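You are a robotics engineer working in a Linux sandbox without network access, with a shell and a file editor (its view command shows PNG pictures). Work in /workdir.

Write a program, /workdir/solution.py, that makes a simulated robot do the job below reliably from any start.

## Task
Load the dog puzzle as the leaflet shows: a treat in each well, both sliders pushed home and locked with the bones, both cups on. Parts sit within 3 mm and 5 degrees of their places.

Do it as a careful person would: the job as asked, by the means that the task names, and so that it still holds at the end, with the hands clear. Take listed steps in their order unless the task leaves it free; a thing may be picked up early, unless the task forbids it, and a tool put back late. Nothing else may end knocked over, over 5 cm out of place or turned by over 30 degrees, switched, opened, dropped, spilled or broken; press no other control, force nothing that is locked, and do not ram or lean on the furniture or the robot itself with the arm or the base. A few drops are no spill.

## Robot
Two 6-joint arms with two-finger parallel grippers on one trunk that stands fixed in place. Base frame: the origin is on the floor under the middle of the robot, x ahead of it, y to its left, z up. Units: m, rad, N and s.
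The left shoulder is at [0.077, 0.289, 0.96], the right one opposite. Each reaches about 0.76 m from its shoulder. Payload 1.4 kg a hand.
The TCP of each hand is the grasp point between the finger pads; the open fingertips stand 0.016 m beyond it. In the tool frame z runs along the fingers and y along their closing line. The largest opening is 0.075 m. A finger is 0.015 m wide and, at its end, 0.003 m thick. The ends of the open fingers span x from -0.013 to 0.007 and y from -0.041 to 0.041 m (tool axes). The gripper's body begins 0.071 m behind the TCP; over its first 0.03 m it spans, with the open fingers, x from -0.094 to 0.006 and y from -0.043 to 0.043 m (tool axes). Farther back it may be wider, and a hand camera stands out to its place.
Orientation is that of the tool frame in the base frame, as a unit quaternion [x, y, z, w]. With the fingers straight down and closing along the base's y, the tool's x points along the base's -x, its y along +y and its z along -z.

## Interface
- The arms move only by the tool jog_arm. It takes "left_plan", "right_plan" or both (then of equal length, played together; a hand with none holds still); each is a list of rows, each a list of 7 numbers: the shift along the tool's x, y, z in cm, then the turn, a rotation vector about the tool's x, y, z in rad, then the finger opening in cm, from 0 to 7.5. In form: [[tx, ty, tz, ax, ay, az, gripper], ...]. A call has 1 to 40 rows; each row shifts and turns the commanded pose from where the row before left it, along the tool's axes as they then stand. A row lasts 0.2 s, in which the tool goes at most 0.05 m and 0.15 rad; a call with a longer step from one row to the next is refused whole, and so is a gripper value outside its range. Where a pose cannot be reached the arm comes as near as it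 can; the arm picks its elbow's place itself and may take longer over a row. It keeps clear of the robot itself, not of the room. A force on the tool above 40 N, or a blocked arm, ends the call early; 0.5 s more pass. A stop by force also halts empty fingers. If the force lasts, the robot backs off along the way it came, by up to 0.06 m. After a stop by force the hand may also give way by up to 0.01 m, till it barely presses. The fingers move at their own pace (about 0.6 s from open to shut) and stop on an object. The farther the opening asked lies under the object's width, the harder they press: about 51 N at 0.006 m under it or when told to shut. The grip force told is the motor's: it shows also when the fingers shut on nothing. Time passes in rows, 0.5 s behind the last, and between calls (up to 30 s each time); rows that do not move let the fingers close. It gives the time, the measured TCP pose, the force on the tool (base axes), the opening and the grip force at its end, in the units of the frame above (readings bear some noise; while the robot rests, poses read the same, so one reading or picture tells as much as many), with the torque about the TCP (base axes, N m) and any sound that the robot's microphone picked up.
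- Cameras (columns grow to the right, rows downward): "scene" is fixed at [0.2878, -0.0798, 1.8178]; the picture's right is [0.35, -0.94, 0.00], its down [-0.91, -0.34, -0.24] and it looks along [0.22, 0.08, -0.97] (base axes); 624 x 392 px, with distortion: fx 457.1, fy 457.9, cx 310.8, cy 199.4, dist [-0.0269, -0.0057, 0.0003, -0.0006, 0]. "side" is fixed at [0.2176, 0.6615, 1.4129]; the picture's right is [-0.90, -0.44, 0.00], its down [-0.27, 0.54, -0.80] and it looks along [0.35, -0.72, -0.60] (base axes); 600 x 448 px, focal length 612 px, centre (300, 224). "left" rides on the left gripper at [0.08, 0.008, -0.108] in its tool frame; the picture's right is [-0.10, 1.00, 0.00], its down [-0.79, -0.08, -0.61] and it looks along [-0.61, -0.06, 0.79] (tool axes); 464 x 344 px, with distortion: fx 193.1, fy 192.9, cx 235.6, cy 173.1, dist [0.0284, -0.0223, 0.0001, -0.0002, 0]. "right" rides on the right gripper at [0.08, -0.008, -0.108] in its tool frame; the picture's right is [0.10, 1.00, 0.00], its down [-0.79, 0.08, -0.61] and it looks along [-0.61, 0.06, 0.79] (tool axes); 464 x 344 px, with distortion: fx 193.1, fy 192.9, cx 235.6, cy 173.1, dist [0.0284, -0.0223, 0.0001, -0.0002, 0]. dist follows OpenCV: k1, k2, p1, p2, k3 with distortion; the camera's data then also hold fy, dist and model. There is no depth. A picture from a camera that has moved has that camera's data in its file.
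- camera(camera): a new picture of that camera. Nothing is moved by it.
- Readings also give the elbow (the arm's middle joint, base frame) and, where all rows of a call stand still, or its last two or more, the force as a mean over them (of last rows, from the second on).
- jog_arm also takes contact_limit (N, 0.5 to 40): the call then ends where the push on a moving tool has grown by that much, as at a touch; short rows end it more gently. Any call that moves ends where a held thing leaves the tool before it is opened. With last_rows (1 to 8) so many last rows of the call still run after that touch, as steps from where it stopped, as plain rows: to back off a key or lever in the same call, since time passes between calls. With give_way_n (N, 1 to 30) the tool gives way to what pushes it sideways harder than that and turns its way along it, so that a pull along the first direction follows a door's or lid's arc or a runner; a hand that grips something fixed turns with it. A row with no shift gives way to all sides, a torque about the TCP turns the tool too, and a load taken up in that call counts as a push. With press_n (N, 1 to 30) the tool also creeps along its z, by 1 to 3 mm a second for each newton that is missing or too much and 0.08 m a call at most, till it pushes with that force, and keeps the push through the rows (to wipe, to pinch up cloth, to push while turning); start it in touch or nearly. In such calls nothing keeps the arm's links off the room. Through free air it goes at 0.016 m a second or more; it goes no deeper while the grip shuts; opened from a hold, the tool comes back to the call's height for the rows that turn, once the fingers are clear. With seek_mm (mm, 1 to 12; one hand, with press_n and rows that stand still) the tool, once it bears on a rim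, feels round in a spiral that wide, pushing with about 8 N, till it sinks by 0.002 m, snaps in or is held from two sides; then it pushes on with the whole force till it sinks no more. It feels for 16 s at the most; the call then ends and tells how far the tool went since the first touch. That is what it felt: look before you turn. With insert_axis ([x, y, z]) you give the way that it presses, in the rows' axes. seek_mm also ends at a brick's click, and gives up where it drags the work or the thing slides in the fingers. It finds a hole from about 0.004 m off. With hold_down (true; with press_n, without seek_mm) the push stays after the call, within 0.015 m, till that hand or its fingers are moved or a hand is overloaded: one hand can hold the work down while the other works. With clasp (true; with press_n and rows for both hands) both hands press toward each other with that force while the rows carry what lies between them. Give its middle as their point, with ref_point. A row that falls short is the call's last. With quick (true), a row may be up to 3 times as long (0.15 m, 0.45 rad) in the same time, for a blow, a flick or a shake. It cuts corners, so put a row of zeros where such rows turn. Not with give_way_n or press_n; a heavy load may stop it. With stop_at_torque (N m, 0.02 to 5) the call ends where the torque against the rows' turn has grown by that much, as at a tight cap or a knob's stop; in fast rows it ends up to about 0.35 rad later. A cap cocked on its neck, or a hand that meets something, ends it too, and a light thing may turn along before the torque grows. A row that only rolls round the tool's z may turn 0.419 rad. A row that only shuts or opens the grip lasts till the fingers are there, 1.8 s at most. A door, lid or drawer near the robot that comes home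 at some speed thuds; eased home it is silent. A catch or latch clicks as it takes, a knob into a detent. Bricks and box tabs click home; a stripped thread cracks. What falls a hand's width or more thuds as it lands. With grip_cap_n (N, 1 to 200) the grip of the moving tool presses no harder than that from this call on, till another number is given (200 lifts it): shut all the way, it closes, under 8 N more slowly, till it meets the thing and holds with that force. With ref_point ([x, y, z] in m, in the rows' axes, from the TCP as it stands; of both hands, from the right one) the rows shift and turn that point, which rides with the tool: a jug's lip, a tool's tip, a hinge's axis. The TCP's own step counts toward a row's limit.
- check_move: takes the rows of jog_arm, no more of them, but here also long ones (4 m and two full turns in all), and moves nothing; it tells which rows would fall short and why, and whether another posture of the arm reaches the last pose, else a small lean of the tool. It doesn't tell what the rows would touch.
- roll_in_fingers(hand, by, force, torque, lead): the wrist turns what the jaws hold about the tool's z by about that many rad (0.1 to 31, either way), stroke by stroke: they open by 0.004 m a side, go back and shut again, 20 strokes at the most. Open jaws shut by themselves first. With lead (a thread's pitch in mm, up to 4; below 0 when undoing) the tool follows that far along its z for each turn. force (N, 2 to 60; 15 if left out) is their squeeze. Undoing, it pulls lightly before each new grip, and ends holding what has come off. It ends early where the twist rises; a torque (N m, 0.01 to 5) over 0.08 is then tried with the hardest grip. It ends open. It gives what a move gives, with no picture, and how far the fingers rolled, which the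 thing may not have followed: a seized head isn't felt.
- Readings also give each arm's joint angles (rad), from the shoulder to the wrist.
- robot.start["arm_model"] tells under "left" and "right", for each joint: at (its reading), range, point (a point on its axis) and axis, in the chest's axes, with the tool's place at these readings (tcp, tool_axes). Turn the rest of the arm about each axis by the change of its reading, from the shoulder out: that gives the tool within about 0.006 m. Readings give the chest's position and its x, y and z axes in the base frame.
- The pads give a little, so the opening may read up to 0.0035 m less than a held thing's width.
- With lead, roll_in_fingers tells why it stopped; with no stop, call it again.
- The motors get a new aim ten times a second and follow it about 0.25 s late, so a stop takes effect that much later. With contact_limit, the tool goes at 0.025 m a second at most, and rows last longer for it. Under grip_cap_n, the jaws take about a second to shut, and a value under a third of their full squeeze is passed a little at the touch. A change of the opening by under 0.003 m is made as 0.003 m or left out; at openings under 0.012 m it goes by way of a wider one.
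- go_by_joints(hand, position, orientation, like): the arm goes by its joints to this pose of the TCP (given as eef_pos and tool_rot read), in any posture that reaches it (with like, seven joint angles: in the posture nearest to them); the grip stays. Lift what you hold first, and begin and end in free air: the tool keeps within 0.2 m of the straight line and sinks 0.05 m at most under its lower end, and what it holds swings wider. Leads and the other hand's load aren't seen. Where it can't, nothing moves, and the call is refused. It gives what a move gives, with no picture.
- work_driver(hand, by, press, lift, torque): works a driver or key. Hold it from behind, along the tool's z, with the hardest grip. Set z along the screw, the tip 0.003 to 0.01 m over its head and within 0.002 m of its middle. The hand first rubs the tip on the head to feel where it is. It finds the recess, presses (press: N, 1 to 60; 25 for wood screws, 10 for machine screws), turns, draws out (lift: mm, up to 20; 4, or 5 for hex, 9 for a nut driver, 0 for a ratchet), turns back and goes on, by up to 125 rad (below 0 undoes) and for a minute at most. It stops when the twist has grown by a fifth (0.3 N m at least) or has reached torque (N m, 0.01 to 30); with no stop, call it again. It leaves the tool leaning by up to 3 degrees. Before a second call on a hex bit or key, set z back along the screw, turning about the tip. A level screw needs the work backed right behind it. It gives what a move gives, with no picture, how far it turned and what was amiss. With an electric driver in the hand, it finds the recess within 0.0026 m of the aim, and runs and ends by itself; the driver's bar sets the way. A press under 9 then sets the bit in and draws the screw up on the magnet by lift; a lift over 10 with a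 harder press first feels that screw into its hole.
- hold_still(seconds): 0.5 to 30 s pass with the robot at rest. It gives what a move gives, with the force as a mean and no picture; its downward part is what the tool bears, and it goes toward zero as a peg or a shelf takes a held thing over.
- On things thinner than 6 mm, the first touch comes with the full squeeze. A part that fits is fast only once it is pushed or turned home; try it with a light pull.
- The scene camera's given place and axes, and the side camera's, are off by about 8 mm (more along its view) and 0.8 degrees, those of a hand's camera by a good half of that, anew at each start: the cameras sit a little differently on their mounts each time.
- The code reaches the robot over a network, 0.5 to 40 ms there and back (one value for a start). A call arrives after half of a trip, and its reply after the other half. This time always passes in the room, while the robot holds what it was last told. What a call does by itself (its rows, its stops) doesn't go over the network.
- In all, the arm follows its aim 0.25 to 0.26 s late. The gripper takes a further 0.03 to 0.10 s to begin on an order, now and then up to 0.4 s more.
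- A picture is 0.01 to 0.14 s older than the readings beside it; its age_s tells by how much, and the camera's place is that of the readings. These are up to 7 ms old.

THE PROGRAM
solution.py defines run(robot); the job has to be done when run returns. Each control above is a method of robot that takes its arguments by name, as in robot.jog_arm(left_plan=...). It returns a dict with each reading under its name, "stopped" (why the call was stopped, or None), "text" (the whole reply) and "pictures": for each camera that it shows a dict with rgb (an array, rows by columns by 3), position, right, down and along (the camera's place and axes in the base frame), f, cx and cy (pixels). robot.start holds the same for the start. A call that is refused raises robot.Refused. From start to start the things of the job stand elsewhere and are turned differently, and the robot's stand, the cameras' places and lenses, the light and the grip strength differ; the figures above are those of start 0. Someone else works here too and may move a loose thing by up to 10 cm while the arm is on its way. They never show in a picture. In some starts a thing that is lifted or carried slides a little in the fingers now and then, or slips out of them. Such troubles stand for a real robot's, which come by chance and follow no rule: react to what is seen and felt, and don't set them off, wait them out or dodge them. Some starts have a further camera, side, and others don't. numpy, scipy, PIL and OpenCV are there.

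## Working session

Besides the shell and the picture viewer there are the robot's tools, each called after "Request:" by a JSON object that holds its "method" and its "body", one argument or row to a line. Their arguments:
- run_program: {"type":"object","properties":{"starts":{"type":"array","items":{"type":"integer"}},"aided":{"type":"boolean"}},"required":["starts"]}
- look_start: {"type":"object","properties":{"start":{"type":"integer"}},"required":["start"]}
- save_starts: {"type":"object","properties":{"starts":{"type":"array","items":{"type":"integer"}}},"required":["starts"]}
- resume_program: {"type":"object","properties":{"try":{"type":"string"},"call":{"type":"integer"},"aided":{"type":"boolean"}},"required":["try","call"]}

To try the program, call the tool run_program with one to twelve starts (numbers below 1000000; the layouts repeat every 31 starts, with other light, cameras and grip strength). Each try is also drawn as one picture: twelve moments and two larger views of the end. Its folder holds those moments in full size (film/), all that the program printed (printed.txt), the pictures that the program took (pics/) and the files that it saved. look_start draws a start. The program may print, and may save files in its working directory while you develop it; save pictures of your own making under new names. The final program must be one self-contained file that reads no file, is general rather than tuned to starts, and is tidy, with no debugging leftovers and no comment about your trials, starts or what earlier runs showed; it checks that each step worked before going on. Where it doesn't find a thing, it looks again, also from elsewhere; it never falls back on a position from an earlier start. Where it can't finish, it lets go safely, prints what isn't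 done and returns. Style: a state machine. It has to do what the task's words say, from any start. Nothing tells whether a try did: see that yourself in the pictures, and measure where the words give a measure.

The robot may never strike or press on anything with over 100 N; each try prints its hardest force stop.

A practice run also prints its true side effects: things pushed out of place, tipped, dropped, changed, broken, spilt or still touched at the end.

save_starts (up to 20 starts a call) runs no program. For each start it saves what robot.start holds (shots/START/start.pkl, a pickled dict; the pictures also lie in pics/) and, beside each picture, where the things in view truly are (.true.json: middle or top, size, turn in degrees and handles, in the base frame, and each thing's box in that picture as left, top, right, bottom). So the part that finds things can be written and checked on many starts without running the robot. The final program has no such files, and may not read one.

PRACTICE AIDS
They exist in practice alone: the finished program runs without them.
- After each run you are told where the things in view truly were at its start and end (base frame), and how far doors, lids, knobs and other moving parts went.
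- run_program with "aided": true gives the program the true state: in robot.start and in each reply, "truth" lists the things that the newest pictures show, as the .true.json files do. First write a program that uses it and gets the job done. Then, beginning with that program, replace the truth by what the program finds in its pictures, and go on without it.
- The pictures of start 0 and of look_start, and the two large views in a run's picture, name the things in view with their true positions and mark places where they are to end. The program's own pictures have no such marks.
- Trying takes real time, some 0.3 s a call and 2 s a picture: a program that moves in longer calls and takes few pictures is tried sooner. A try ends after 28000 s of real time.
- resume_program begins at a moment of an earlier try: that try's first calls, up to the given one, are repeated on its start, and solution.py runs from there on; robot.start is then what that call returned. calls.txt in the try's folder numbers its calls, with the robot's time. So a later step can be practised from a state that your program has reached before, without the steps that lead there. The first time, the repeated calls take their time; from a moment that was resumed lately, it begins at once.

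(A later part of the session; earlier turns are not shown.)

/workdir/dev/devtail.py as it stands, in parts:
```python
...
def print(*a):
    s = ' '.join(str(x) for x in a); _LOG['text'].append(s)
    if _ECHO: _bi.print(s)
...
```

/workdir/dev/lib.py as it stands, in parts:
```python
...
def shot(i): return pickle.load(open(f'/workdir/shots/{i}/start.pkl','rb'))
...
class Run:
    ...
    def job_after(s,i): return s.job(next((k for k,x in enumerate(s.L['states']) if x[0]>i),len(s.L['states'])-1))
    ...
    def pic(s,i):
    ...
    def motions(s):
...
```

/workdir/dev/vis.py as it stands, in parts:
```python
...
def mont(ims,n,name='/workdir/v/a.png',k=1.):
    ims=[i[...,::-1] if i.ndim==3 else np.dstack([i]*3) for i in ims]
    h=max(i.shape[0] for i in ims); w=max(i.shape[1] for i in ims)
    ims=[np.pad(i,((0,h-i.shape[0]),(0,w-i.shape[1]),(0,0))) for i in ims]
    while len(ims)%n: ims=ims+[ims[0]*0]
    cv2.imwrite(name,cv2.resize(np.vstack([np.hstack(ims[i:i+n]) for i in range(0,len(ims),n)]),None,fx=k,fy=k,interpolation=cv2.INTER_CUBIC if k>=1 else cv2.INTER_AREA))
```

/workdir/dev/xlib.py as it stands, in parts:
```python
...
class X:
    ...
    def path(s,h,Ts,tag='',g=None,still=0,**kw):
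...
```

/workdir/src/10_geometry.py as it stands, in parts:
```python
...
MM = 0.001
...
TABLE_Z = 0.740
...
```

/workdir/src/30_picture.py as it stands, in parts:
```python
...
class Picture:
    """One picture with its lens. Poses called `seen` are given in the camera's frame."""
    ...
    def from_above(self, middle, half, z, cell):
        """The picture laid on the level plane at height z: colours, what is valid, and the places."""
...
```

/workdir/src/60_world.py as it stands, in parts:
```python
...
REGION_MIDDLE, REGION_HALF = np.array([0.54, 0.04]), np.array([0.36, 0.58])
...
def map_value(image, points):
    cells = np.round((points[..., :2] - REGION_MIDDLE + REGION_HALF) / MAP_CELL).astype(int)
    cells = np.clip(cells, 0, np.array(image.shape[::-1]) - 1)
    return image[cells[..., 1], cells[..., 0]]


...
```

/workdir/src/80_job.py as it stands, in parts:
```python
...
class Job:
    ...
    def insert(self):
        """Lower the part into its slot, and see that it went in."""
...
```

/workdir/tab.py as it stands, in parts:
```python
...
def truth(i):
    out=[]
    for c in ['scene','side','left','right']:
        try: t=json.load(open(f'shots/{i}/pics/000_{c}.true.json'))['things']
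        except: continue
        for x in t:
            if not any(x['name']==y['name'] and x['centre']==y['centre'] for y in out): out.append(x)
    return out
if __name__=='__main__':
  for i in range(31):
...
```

View /workdir/v/a.png

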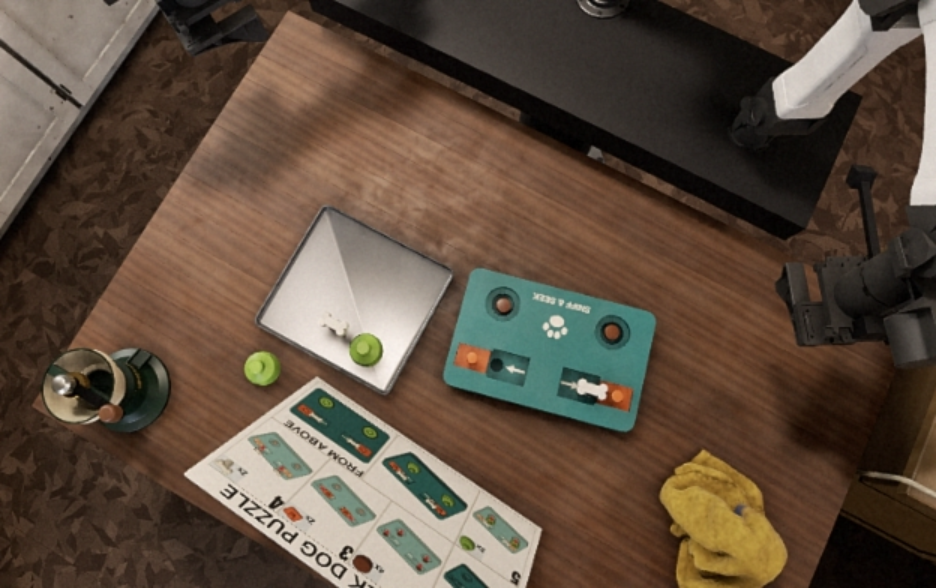

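View /workdir/runs/019_start20/film/08_769s.png

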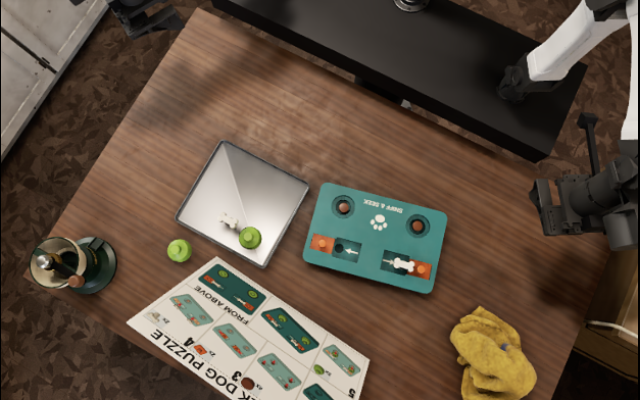

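```bash
cd /workdir/dev; python3 - <<'E'
from lib import *
R=Run('019_start20')
for t in R.calls[339][2]['truth']: print(t['name'],np.round(t.get('centre',t.get('top')),3),t.get('size'))
p=R.pic(339); j=R.job_after(339)
for u in [(130/1.5,390/1.5),(65/1.5,385/1.5),(262/1.5,368/1.5)]:
    print([ (z, p.on_plane(np.array([u]),z).round(3)) for z in (.74,.85,.95)] if hasattr(p,'on_plane') else None)
print([m for m in dir(p) if not m.startswith('_')])
rgb,valid,places=p.from_above(REGION_MIDDLE,REGION_HALF,TABLE_Z+5*MM,2*MM)
im=np.clip(rgb,0,255).astype(np.uint8).copy()
c=map_value(j.world.clutter,places)
for lv,col in((0.001,(255,0,0)),(0.03,(255,255,0)),(0.06,(0,255,0))):
    m=(c>lv).astype(np.uint8); cs,_=cv2.findContours(m,cv2.RETR_LIST,cv2.CHAIN_APPROX_NONE); cv2.drawContours(im,cs,-1,col,1)
q=((np.array([.775,-.331])-REGION_MIDDLE+REGION_HALF)/.002).astype(int); cv2.circle(im,tuple(map(int,q)),4,(255,0,255),-1)
cv2.imwrite('/workdir/v/a.png',cv2.resize(im[...,::-1],None,fx=1.5,fy=1.5))
E
cat ../runs/019_start20/printed.txt | tail -20 | cut -c1-300
```

```text
dog puzzle board [0.48 0.18 0.76] [0.296, 0.188, 0.034]
liver treat [0.42 0.26 0.77] [0.023, 0.023, 0.012]
liver treat [0.5  0.3  0.76] [0.023, 0.023, 0.012]
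liver treat [0.46 0.09 0.77] [0.023, 0.023, 0.012]
liver treat [0.55 0.09 0.76] [0.023, 0.023, 0.012]
puzzle slider [0.56 0.09 0.78] [0.051, 0.044, 0.026]
puzzle cup [ 0.62 -0.07  0.77] [0.052, 0.052, 0.045]
locking bone [0.51 0.27 0.77] [0.044, 0.023, 0.042]
puzzle slider [0.5  0.3  0.78] [0.051, 0.044, 0.026]
puzzle cup [ 0.72 -0.2   0.76] [0.052, 0.052, 0.045]
locking bone [ 0.61 -0.13  0.77] [0.044, 0.023, 0.042]
small yellow t-shirt [0.61 0.54 0.77] None
puzzle parts tray [ 0.56 -0.13  0.75] [0.25, 0.23, 0.012]
None
None
None
['blockers', 'board', 'camera', 'centre', 'clarity', 'data', 'dist', 'find_edges', 'focal', 'from_above', 'project', 'rgb', 'sample', 'shows', 'size', 'told']
 row 18 (right hand): the force on the tool passed its limit at 40 N (the readings are from after the stop); the commanded pose is now the measured one
recover ended early: stopped in row 5 (right hand): the force on the tool passed its limit at 40 N (the readings are from after the stop); the commanded pose is now the measured one
Not done: right bone, left cup, right cup
END truth BAD t1 t2 t2 t1 s1/0 s1/0 b1/0 b148/0!z0t0 c387/0!z-24t0 c228/0!z-24t0
END cpu 82s clock 1060.5 calls 424 pics 106
```

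View /workdir/v/a.png

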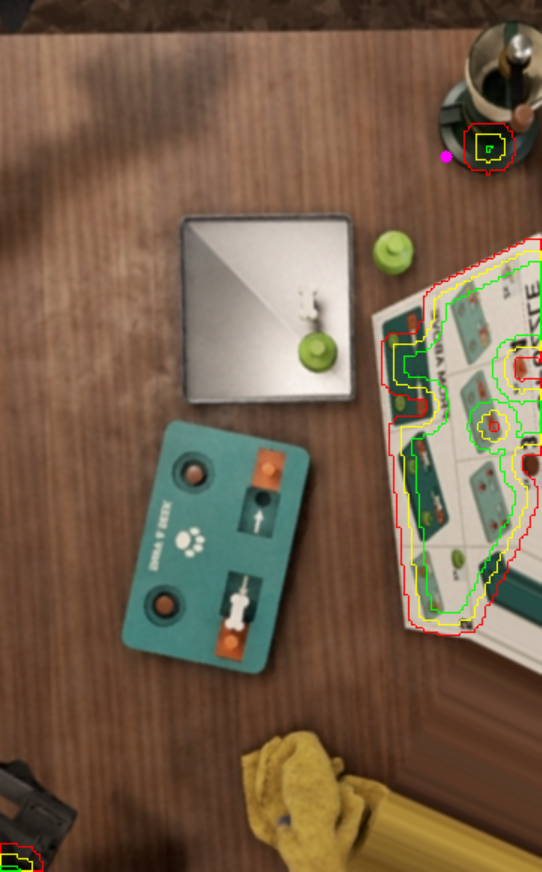

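```bash
cd /workdir; for r in 014_start20 015_start20 016_start20; do echo == $r; grep -B4 "!! stopped" runs/$r/log.txt | grep "plan\|stopped" | head -6 | cut -c1-140; done; grep -n "def like_wood" -A8 src/*.py; grep -n "def chroma" -A12 src/*.py;  grep -n "def like_metal" -A8 src/*.py; cat dev/vis.py | head -30
```

```text
== 014_start20
    plan 6.2 right cup [605.6 -65.6 744. ] tilt 28 yaw 40 w 18 
  !! stopped stopped in row 34 (right hand): the arm was blocked; the commanded pose is now the measured one
    plan 8.0 right cup [605.6 -65.6 744. ] tilt 28 yaw 0 w 18 
  !! stopped stopped in row 31 (right hand): the arm was blocked; the commanded pose is now the measured one
    plan 8.0 right cup [605.6 -65.6 744. ] tilt 28 yaw 0 w 18 
  !! stopped stopped in row 31 (right hand): the arm was blocked; the commanded pose is now the measured one
== 015_start20
== 016_start20
src/20_shapes.py:52:def like_wood(rgb):
src/20_shapes.py-53-    a, b, _ = chroma(rgb)
src/20_shapes.py-54-    return ramp(a, 0.07, 0.12) * ramp(2.6 * a - b, -0.05, 0.05)
src/20_shapes.py-55-
src/20_shapes.py-56-
src/20_shapes.py-57-def like_metal(rgb):
src/20_shapes.py-58-    a, b, _ = chroma(rgb)
src/20_shapes.py-59-    return ramp(-np.abs(a), -0.16, -0.1) * ramp(-np.abs(b), -0.32, -0.22)
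src/20_shapes.py-60-
src/20_shapes.py:40:def chroma(rgb):
src/20_shapes.py-41-    """Red against green, yellow against blue, and the brightness."""
src/20_shapes.py-42-    light = rgb.mean(-1)
src/20_shapes.py-43-    red, green, blue = np.moveaxis(rgb, -1, 0)
src/20_shapes.py-44-    return (red - green) / (light + 20), ((red + green) / 2 - blue) / (light + 20), light
src/20_shapes.py-45-
src/20_shapes.py-46-
src/20_shapes.py-47-def like_board(rgb):
src/20_shapes.py-48-    a, b, _ = chroma(rgb)
src/20_shapes.py-49-    return ramp(-a, 0.08, 0.18) * ramp(-b, -0.18, -0.05)
src/20_shapes.py-50-
src/20_shapes.py-51-
src/20_shapes.py-52-def like_wood(rgb):
src/20_shapes.py:57:def like_metal(rgb):
src/20_shapes.py-58-    a, b, _ = chroma(rgb)
src/20_shapes.py-59-    return ramp(-np.abs(a), -0.16, -0.1) * ramp(-np.abs(b), -0.32, -0.22)
src/20_shapes.py-60-
src/20_shapes.py-61-
src/20_shapes.py-62-def like_cup(rgb):
src/20_shapes.py-63-    a, b, _ = chroma(rgb)
src/20_shapes.py-64-    return ramp(-a, -0.06, 0.04) * ramp(b, 0.18, 0.32)
src/20_shapes.py-65-
import numpy as np, cv2, pickle
from scipy.spatial.transform import Rotation as Rot
from scipy.optimize import least_squares
from scipy import ndimage as ni
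def pose(R,p):
    T=np.eye(4); T[:3,:3]=R; T[:3,3]=p; return T
def rv(v): return cv2.Rodrigues(np.array(v,float))[0]
def logR(R): return Rot.from_matrix(R).as_rotvec()
inv=np.linalg.inv
def camT(p):
    R=np.c_[p['right'],p['down'],p['along']]; u,_,v=np.linalg.svd(R); return pose(u@v,p['position'])
def projc(p,Q):
    x=Q[...,0]/Q[...,2]; y=Q[...,1]/Q[...,2]
    k1,k2,p1,p2,k3=p.get('dist',np.zeros(5)); r=np.minimum(x*x+y*y,2.8); s=1+k1*r+k2*r*r+k3*r**3
    return np.stack([(x*s+2*p1*x*y+p2*(r+2*x*x))*p['f']+p['cx'],(y*s+p1*(r+2*y*y)+2*p2*x*y)*p.get('fy',p['f'])+p['cy']],-1)
def ap(T,P): return P@T[:3,:3].T+T[:3,3]
def pics(run):
    L=pickle.load(open(run+'/log.pkl','rb')); out=[]; last=None
    for t,c,o in L:
        if t.startswith('pic'):
            n=list(o['pictures'])[0]; p=dict(o['pictures'][n]); p['name']=n; p['tag']=t; p['state']=last; p['cmd']=c; p['truth']=o.get('truth'); out.append(p)
        else: last=o
    return out
def mont(ims,n,name='/workdir/v/a.png',k=1.):
    ims=[i[...,::-1] if i.ndim==3 else np.dstack([i]*3) for i in ims]
    h=max(i.shape[0] for i in ims); w=max(i.shape[1] for i in ims)
    ims=[np.pad(i,((0,h-i.shape[0]),(0,w-i.shape[1]),(0,0))) for i in ims]
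    while len(ims)%n: ims=ims+[ims[0]*0]
    cv2.imwrite(name,cv2.resize(np.vstack([np.hstack(ims[i:i+n]) for i in range(0,len(ims),n)]),None,fx=k,fy=k,interpolation=cv2.INTER_CUBIC if k>=1 else cv2.INTER_AREA))grep: runs/015_start20/log.txt: No such file or directory
grep: runs/016_start20/log.txt: No such file or directory
```

```bash
cd /workdir; cat src/30_picture.py; cat dev/p1.py
```

```text
# ---------------------------------------------------------------- pictures

LIKELY, SURE = 0.22, 0.5        # merits of a fit


class Picture:
    """One picture with its lens. Poses called `seen` are given in the camera's frame."""

    def __init__(self, data):
        self.data = data
        self.rgb = cv2.GaussianBlur(np.asarray(data["rgb"], np.float32), (0, 0), 0.6)
        self.size = np.array(self.rgb.shape[1::-1])
        self.focal = np.array([data["f"], data.get("fy", data["f"])])
        self.centre = np.array([data["cx"], data["cy"]])
        self.dist = np.array(data.get("dist", np.zeros(5)), float)
        axes = np.c_[data["right"], data["down"], data["along"]]
        self.told = pose(squared(axes), data["position"])
        self.camera = self.told
        self.blockers = []          # the gripper's pieces, as planes
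        self.board = None           # the board's pose, where it may hide things

    def project(self, points):
        xy = points[..., :2] / np.maximum(points[..., 2:], 0.005)
        x, y = xy[..., 0], xy[..., 1]
        k1, k2, p1, p2, k3 = self.dist
        r2 = np.minimum(x * x + y * y, 2.6)
        radial = 1 + r2 * (k1 + r2 * (k2 + r2 * k3))
        bent = np.stack([x * radial + 2 * p1 * x * y + p2 * (r2 + 2 * x * x),
                         y * radial + 2 * p2 * x * y + p1 * (r2 + 2 * y * y)], -1)
        return bent * self.focal + self.centre

    def sample(self, pixels, image=None):
        pixels = np.asarray(pixels, np.float32)
        return cv2.remap(self.rgb if image is None else image, pixels[..., 0], pixels[..., 1],
                         cv2.INTER_CUBIC, borderMode=cv2.BORDER_REPLICATE)

    def shows(self, points, others=()):
        """Which points (camera frame) lie in the picture, behind neither the gripper nor other bodies."""
        pixels = self.project(points)
        good = (points[:, 2] > 0.03) & (pixels > 3).all(1) & (pixels < self.size - 4).all(1)
        for planes in [*self.blockers, *others]:
            good[good] = ~hides(planes, np.zeros(3), points[good], 1.0 * MM)
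        if self.board is not None:
            local = inv(self.board) @ self.camera
            good[good] = ~board_hides(local[:3, 3], carry(local, points[good]))
        return good

    def from_above(self, middle, half, z, cell):
        """The picture laid on the level plane at height z: colours, what is valid, and the places."""
        xs, ys = (np.arange(-round(h / cell), round(h / cell) + 1) * cell + m for m, h in zip(middle, half))
        places = np.stack(np.meshgrid(xs, ys, [z]), -1)[:, :, 0]
        points = carry(inv(self.camera), places)
        coarse = points[::3, ::3]
        valid = self.shows(coarse.reshape(-1, 3)).reshape(coarse.shape[:2])
        valid = cv2.erode(valid.astype(np.uint8), np.ones((2, 2))).repeat(3, 0).repeat(3, 1)
        return self.sample(self.project(points)), valid[:len(ys), :len(xs)] > 0, places

    def clarity(self, pixels, normals):
        """How plainly the picture has edges across these normals: near 1 on a real outline, near 0 on a pattern."""
        steps = np.stack([normals, -normals, normals[:, ::-1] * (1, -1), normals[:, ::-1] * (-1, 1)], 1)
        level = np.log(np.maximum(self.sample(pixels[:, None] + steps), 0) + 15)
        across, along = (((level[:, k] - level[:, k + 1]) ** 2).sum(-1) for k in (0, 2))
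        return float(np.mean((across - along) / (across + along + 0.12 ** 2)))

    def find_edges(self, pixels, normals, reach, judge):
        """Look along each normal for the best edge; give its place and whether there is one.

        judge(inner, outer, step) rates the colours on the two sides of each possible edge.
        """
        along = np.arange(-reach - 2, reach + 2.01, 0.5)
        colours = self.sample(pixels[:, None] + normals[:, None] * along[:, None])
        step = colours[:, 5:-3] - colours[:, 3:-5]
        strength, fitness = judge(colours[:, :-8], colours[:, 8:], step)
        peak = np.zeros(strength.shape, bool)
        peak[:, 1:-1] = (strength[:, 1:-1] >= strength[:, 2:]) & (strength[:, 1:-1] > strength[:, :-2])
        along = along[4:-4]
        score = np.sqrt(np.maximum(strength, 0)) * fitness * peak * np.exp(-0.7 * (along / reach) ** 2)
        rows, best = np.arange(len(pixels)), np.clip(score.argmax(1), 1, len(along) - 2)
        before, at, after = (strength[rows, best + k] for k in (-1, 0, 1))
        offset = along[best] + 0.25 * np.clip((before - after) / np.minimum(before - 2 * at + after, -1e-6), -1, 1)
        return pixels + normals * offset[:, None], (score[rows, best] > 0.5) & (at > 2.5)


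@dataclass
class Fit:
    seen: np.ndarray
    agree: int = 0              # edge points that lie on the model
    share: float = 0.0          # their share of the points that should show
    clarity: float = 0.0
    anchor: np.ndarray = None   # the frame in which the information is given
    information: np.ndarray = None

    @property
    def merit(self):
        return self.share * self.clarity if self.agree >= 14 else 0.0


def best_fit(fits):
    """The best of some fits, which are made only till one is beyond doubt."""
    best = next(fits)
    while best.merit < SURE and (fit := next(fits, None)):
        best = max(best, fit, key=lambda fit: fit.merit)
    return best


def fit_edges(picture, seen, outline, reaches, sigma, anchor=None, prior=None):
    """Move a model till its outline lies on the picture's edges.

    outline(seen) gives model points, their normals in the picture and a judge for find_edges.
    The pose stays near `prior` by `sigma` (3 turns, 3 shifts) in the frame `anchor`.
    """
    prior = seen if prior is None else prior
    anchor = prior if anchor is None else anchor
    base = inv(anchor) @ prior
    twist = to_twist(inv(anchor) @ seen @ inv(base))
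    stiffness = np.diag(1 / np.square(sigma))
    for reach in reaches:
        points, all_normals, judge = outline(seen)
        if len(points) < 8:
            return Fit(seen)
        edges, found = picture.find_edges(picture.project(carry(seen, points)), all_normals, reach, judge)
        local, edges, normals = carry(base, points[found]), edges[found], all_normals[found]
        for _ in range(4):
            arms = local @ rot(twist[:3]).T
            placed = carry(anchor, arms + twist[3:])
            pixels = picture.project(placed)
            miss = ((pixels - edges) * normals).sum(1)
            slope = np.stack([((picture.project(placed + 1e-6 * axis) - pixels) * normals).sum(1)
                              for axis in anchor[:3, :3].T], 1) / 1e-6
            jacobian = np.c_[np.cross(arms, slope), slope]
            weight = 1 / (1 + (miss / (0.4 * reach)) ** 2) ** 2 / (0.4 * reach) ** 2
            information = jacobian.T @ (jacobian * weight[:, None])
            change = -np.linalg.solve(information + stiffness, jacobian.T @ (weight * miss) + stiffness @ twist)
            twist = np.r_[rotvec(rot(change[:3]) @ rot(twist[:3])), twist[3:] + change[3:]]
        seen = anchor @ from_twist(twist) @ base
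    agree = int((np.abs(miss) < 0.8).sum())
    clarity = picture.clarity(picture.project(carry(seen, points)), all_normals)
    return Fit(seen, agree, agree / len(points), clarity, anchor, information)


def outward(picture, seen, points, tangents, away):
    """Normals in the picture of model edges, pointing to the side of `away`."""
    pixels = picture.project(carry(seen, points))
    run = picture.project(carry(seen, points + 1e-4 * tangents)) - pixels
    normals = unit(np.c_[run[:, 1], -run[:, 0]])
    side = ((picture.project(carry(seen, points + 1e-4 * away)) - pixels) * normals).sum(1)
    return normals * np.where(side < 0, -1, 1)[:, None]


def silhouette(picture, seen, pieces, others=()):
    """Model points that show on the outer outline of a body, with their normals in the picture."""
    points, normals = contour(pieces, lambda points: picture.project(carry(seen, points)), 1.5)
    free = picture.shows(carry(seen, points), others)
    return points[free], normals[free]
from lib import *
sys.path.insert(0,'..'); os.chdir('..')
from tab import truth
N={'liver treat':TREAT,'puzzle slider':SLIDER,'locking bone':BONE,'puzzle cup':CUP}
class FR: pass
for i in map(int,sys.argv[1:]):
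    r=FR(); r.start=shot(i); J=Job(r); T=truth(i); W=J.world
    for t in T:
        P=flat(*t['centre'][:2],t['foot_top_z'][0],t['yaw']*DEG) if 'foot_top_z' in t else None
        if t['name']=='dog puzzle board': J.belief.put_board(P)
        if t['name'] in N: W.loose.append(Thing(N[t['name']],P))
    W.map_table(Picture(r.start['pictures']['scene']))
    t=[t for t in T if 'tray' in t['name']][0]; W.tray=flat(*t['centre'][:2],.74,t['yaw']*DEG+np.pi/2)
    W.clutter[:, :60]=0; W.bare[:]=1
    s=f'{i}: '; t0=time.time()
    while J.open_slots() and len(s)<400:
        k=J.open_slots()[0].kind
        if not any(x.kind is k for x in W.loose): J.open_slots()[0].done=True; continue
        st=J.choose(); p=J.plan; G=p.thing.pose@p.grasp; k=p.thing.kind
        s+=f"{k.name[0]}{p.arm.side[0].upper()}{slant_of(G)/DEG:.0f}"+(f"w{p.width*1000:.0f}" if k is BONE else '')+f"({p.cost:.0f})"
        if st is not State.APPROACH: s+='FAIL'; break
        W.loose.remove(p.thing); opts=[]
        for b in J.berths(k,p.aside):
            fr=b.frame@pose(about(2,YAWS)); c=b.costs+berth_costs(W,p.arm,b,fr@p.grasp,hand_points(p.width+HOLDS[k].release)); opts.append((c.min(),b.slot,fr[c.argmin()]))
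        c,sl,fr=min(opts,key=lambda o:o[0])
        if sl is None: p.thing.pose=fr; W.loose.append(p.thing); s+='!' if p.aside else '>'; J.visits[State.SET_DOWN]+=1
        else: sl.done=True; sl.part=sl.home; s+=' '; J.visits.clear()
    print(s,f'{time.time()-t0:.0f}s',flush=True)
```

```bash
cd /workdir/dev; cat > k1.py <<'E'
from lib import *
sys.path.insert(0,'..'); os.chdir('..')
from tab import truth
def top(i,cell=4*MM):
    p=Picture(shot(i)['pictures']['scene'])
    rgb,valid,places=p.from_above(np.array([.56,.04]),np.array([.42,.62]),TABLE_Z+5*MM,cell)
    return rgb,valid,places
if __name__=='__main__':
    ims=[]
    for i in range(int(sys.argv[1]),int(sys.argv[2])):
        rgb,valid,places=top(i)
        im=(np.clip(rgb,0,255)*valid[...,None]).astype(np.uint8)
        im=np.ascontiguousarray(np.rot90(im)[:,::-1]) if 0 else np.ascontiguousarray(im.transpose(1,0,2)[::-1,::-1])
        cv2.putText(im,str(i),(3,14),0,.5,(255,255,255),1,cv2.LINE_AA); ims.append(im)
    mont(ims,4)
E
python3 k1.py 0 16
```

```text
(no output)
```

View /workdir/v/a.png

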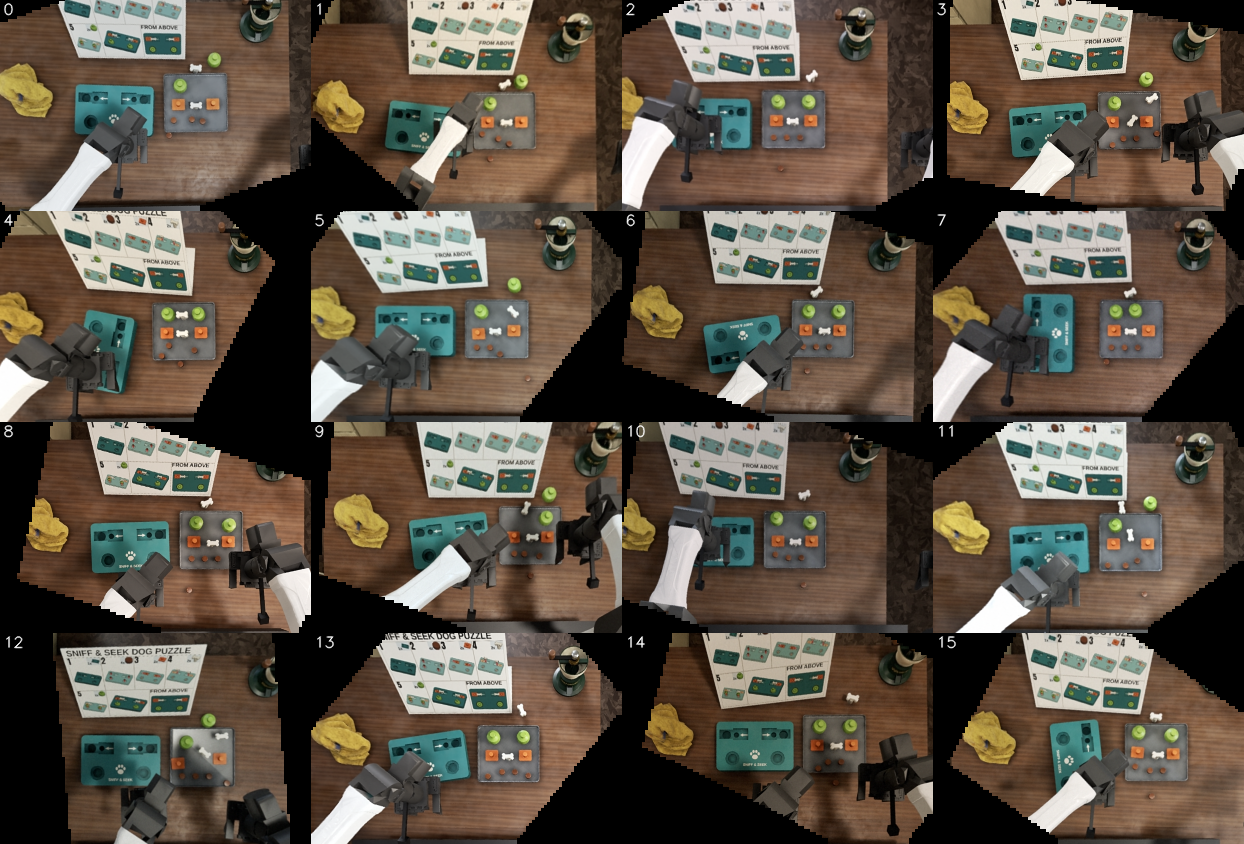

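```bash
cd /workdir/dev; cat > q2.py <<'E'
from lib import *
rows=[]
for d in sorted(glob.glob('/workdir/runs/01[1-9]_*')):
    if not os.path.exists(d+'/log.pkl'): continue
    R=Run(os.path.basename(d))
    for i,h,A,q0,q1,o in R.motions():
        rows.append((os.path.basename(d),i,h,A[:,2].min(),o['stopped'],np.abs(o[h+'_force']).max(),np.abs(np.diff(A[:,2])).max()))
import collections
seen=collections.Counter()
for r in rows:
    if r[4]:
        seen[r[0]]+=1
        if seen[r[0]]<=2: print(r[0],r[1],r[2],'min elbow %.2f'%r[3],'step %.2f'%r[6],r[4][28:80])
e=np.array([r[3] for r in rows]); st=np.array([bool(r[4]) and r[0]!='019_start20' for r in rows]); F=np.array([r[5] for r in rows])
for a,b in zip([.3,.45,.5,.55,.6,.65,.7,.8,.9,1.0],[.45,.5,.55,.6,.65,.7,.8,.9,1.0,3]):
    m=(e>=a)&(e<b); print(a,b,m.sum(),st[m].sum(),np.percentile(F[m],[50,90]).round(0) if m.any() else '')
sys.path.insert(0,'..'); os.chdir('..')
from tab import truth
out=[]
for i in range(31):
    T=[t for t in truth(i) if any(n in t['name'] for n in ('treat','slider','bone','cup'))]
    r=[(min(np.hypot(t['centre'][0]-.06,t['centre'][1]-y) for y in(.3,-.3)),t['name'].split()[-1][0]) for t in T]
    out.append(f'{i}:'+'/'.join('%s%.2f'%(x[1],x[0]) for x in sorted(r)[::-1][:2]))
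print(' '.join(out))
E
python3 q2.py
```

```text
011_start4 236 right min elbow 1.01 step 0.03 ): the held thing left the tool; the commanded pose 
013_start0 324 left min elbow 0.83 step 0.16 : the held thing left the tool; the commanded pose i
013_start14 235 left min elbow 0.38 step 0.16 ): the held thing left the tool; the commanded pose 
014_start13 61 left min elbow 0.89 step 0.16 ): the held thing left the tool; the commanded pose 
014_start13 87 left min elbow 0.35 step 0.06 : the force on the tool passed its limit at 40 N (th
014_start20 454 right min elbow 0.75 step 0.16 d): the arm was blocked; the commanded pose is now t
014_start20 463 right min elbow 0.67 step 0.16 d): the arm was blocked; the commanded pose is now t
014_start22 130 right min elbow 1.52 step 0.16 ): the arm was blocked (hand on the robot's body); t
014_start22 134 right min elbow 1.52 step 0.16 ): the arm was blocked (hand on the robot's body); t
019_start0 405 right min elbow 0.37 step 0.04 ): the force on the tool passed its limit at 40 N (t
019_start20 334 right min elbow 0.59 step 0.16 d): the arm was blocked (hand on something outside);
019_start20 341 right min elbow 0.53 step 0.08 d): the force on the tool passed its limit at 40 N (
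0.3 0.45 17 3 [2. 6.]
0.45 0.5 15 0 [2. 7.]
0.5 0.55 52 0 [2. 6.]
0.55 0.6 94 0 [2. 6.]
0.6 0.65 141 0 [2. 6.]
0.65 0.7 206 11 [2. 6.]
0.7 0.8 546 1 [2. 5.]
0.8 0.9 1026 2 [2. 5.]
0.9 1.0 1483 0 [2. 5.]
1.0 3 7546 4 [1. 3.]
0:c0.67/b0.64 1:c0.61/b0.60 2:b0.64/c0.58 3:c0.62/c0.56 4:c0.58/b0.55 5:c0.64/c0.58 6:b0.62/c0.56 7:b0.60/c0.56 8:b0.60/c0.54 9:c0.61/b0.55 10:b0.66/c0.59 11:b0.61/c0.61 12:c0.61/c0.55 13:b0.62/c0.56 14:b0.67/c0.59 15:b0.58/c0.54 16:b0.64/c0.58 17:b0.66/c0.58 18:b0.64/c0.64 19:b0.62/c0.58 20:c0.67/c0.61 21:b0.64/c0.60 22:b0.63/c0.56 23:b0.61/c0.56 24:b0.64/c0.56 25:b0.60/c0.56 26:b0.67/c0.58 27:c0.54/c0.51 28:c0.63/c0.56 29:b0.61/c0.56 30:b0.62/c0.52
```

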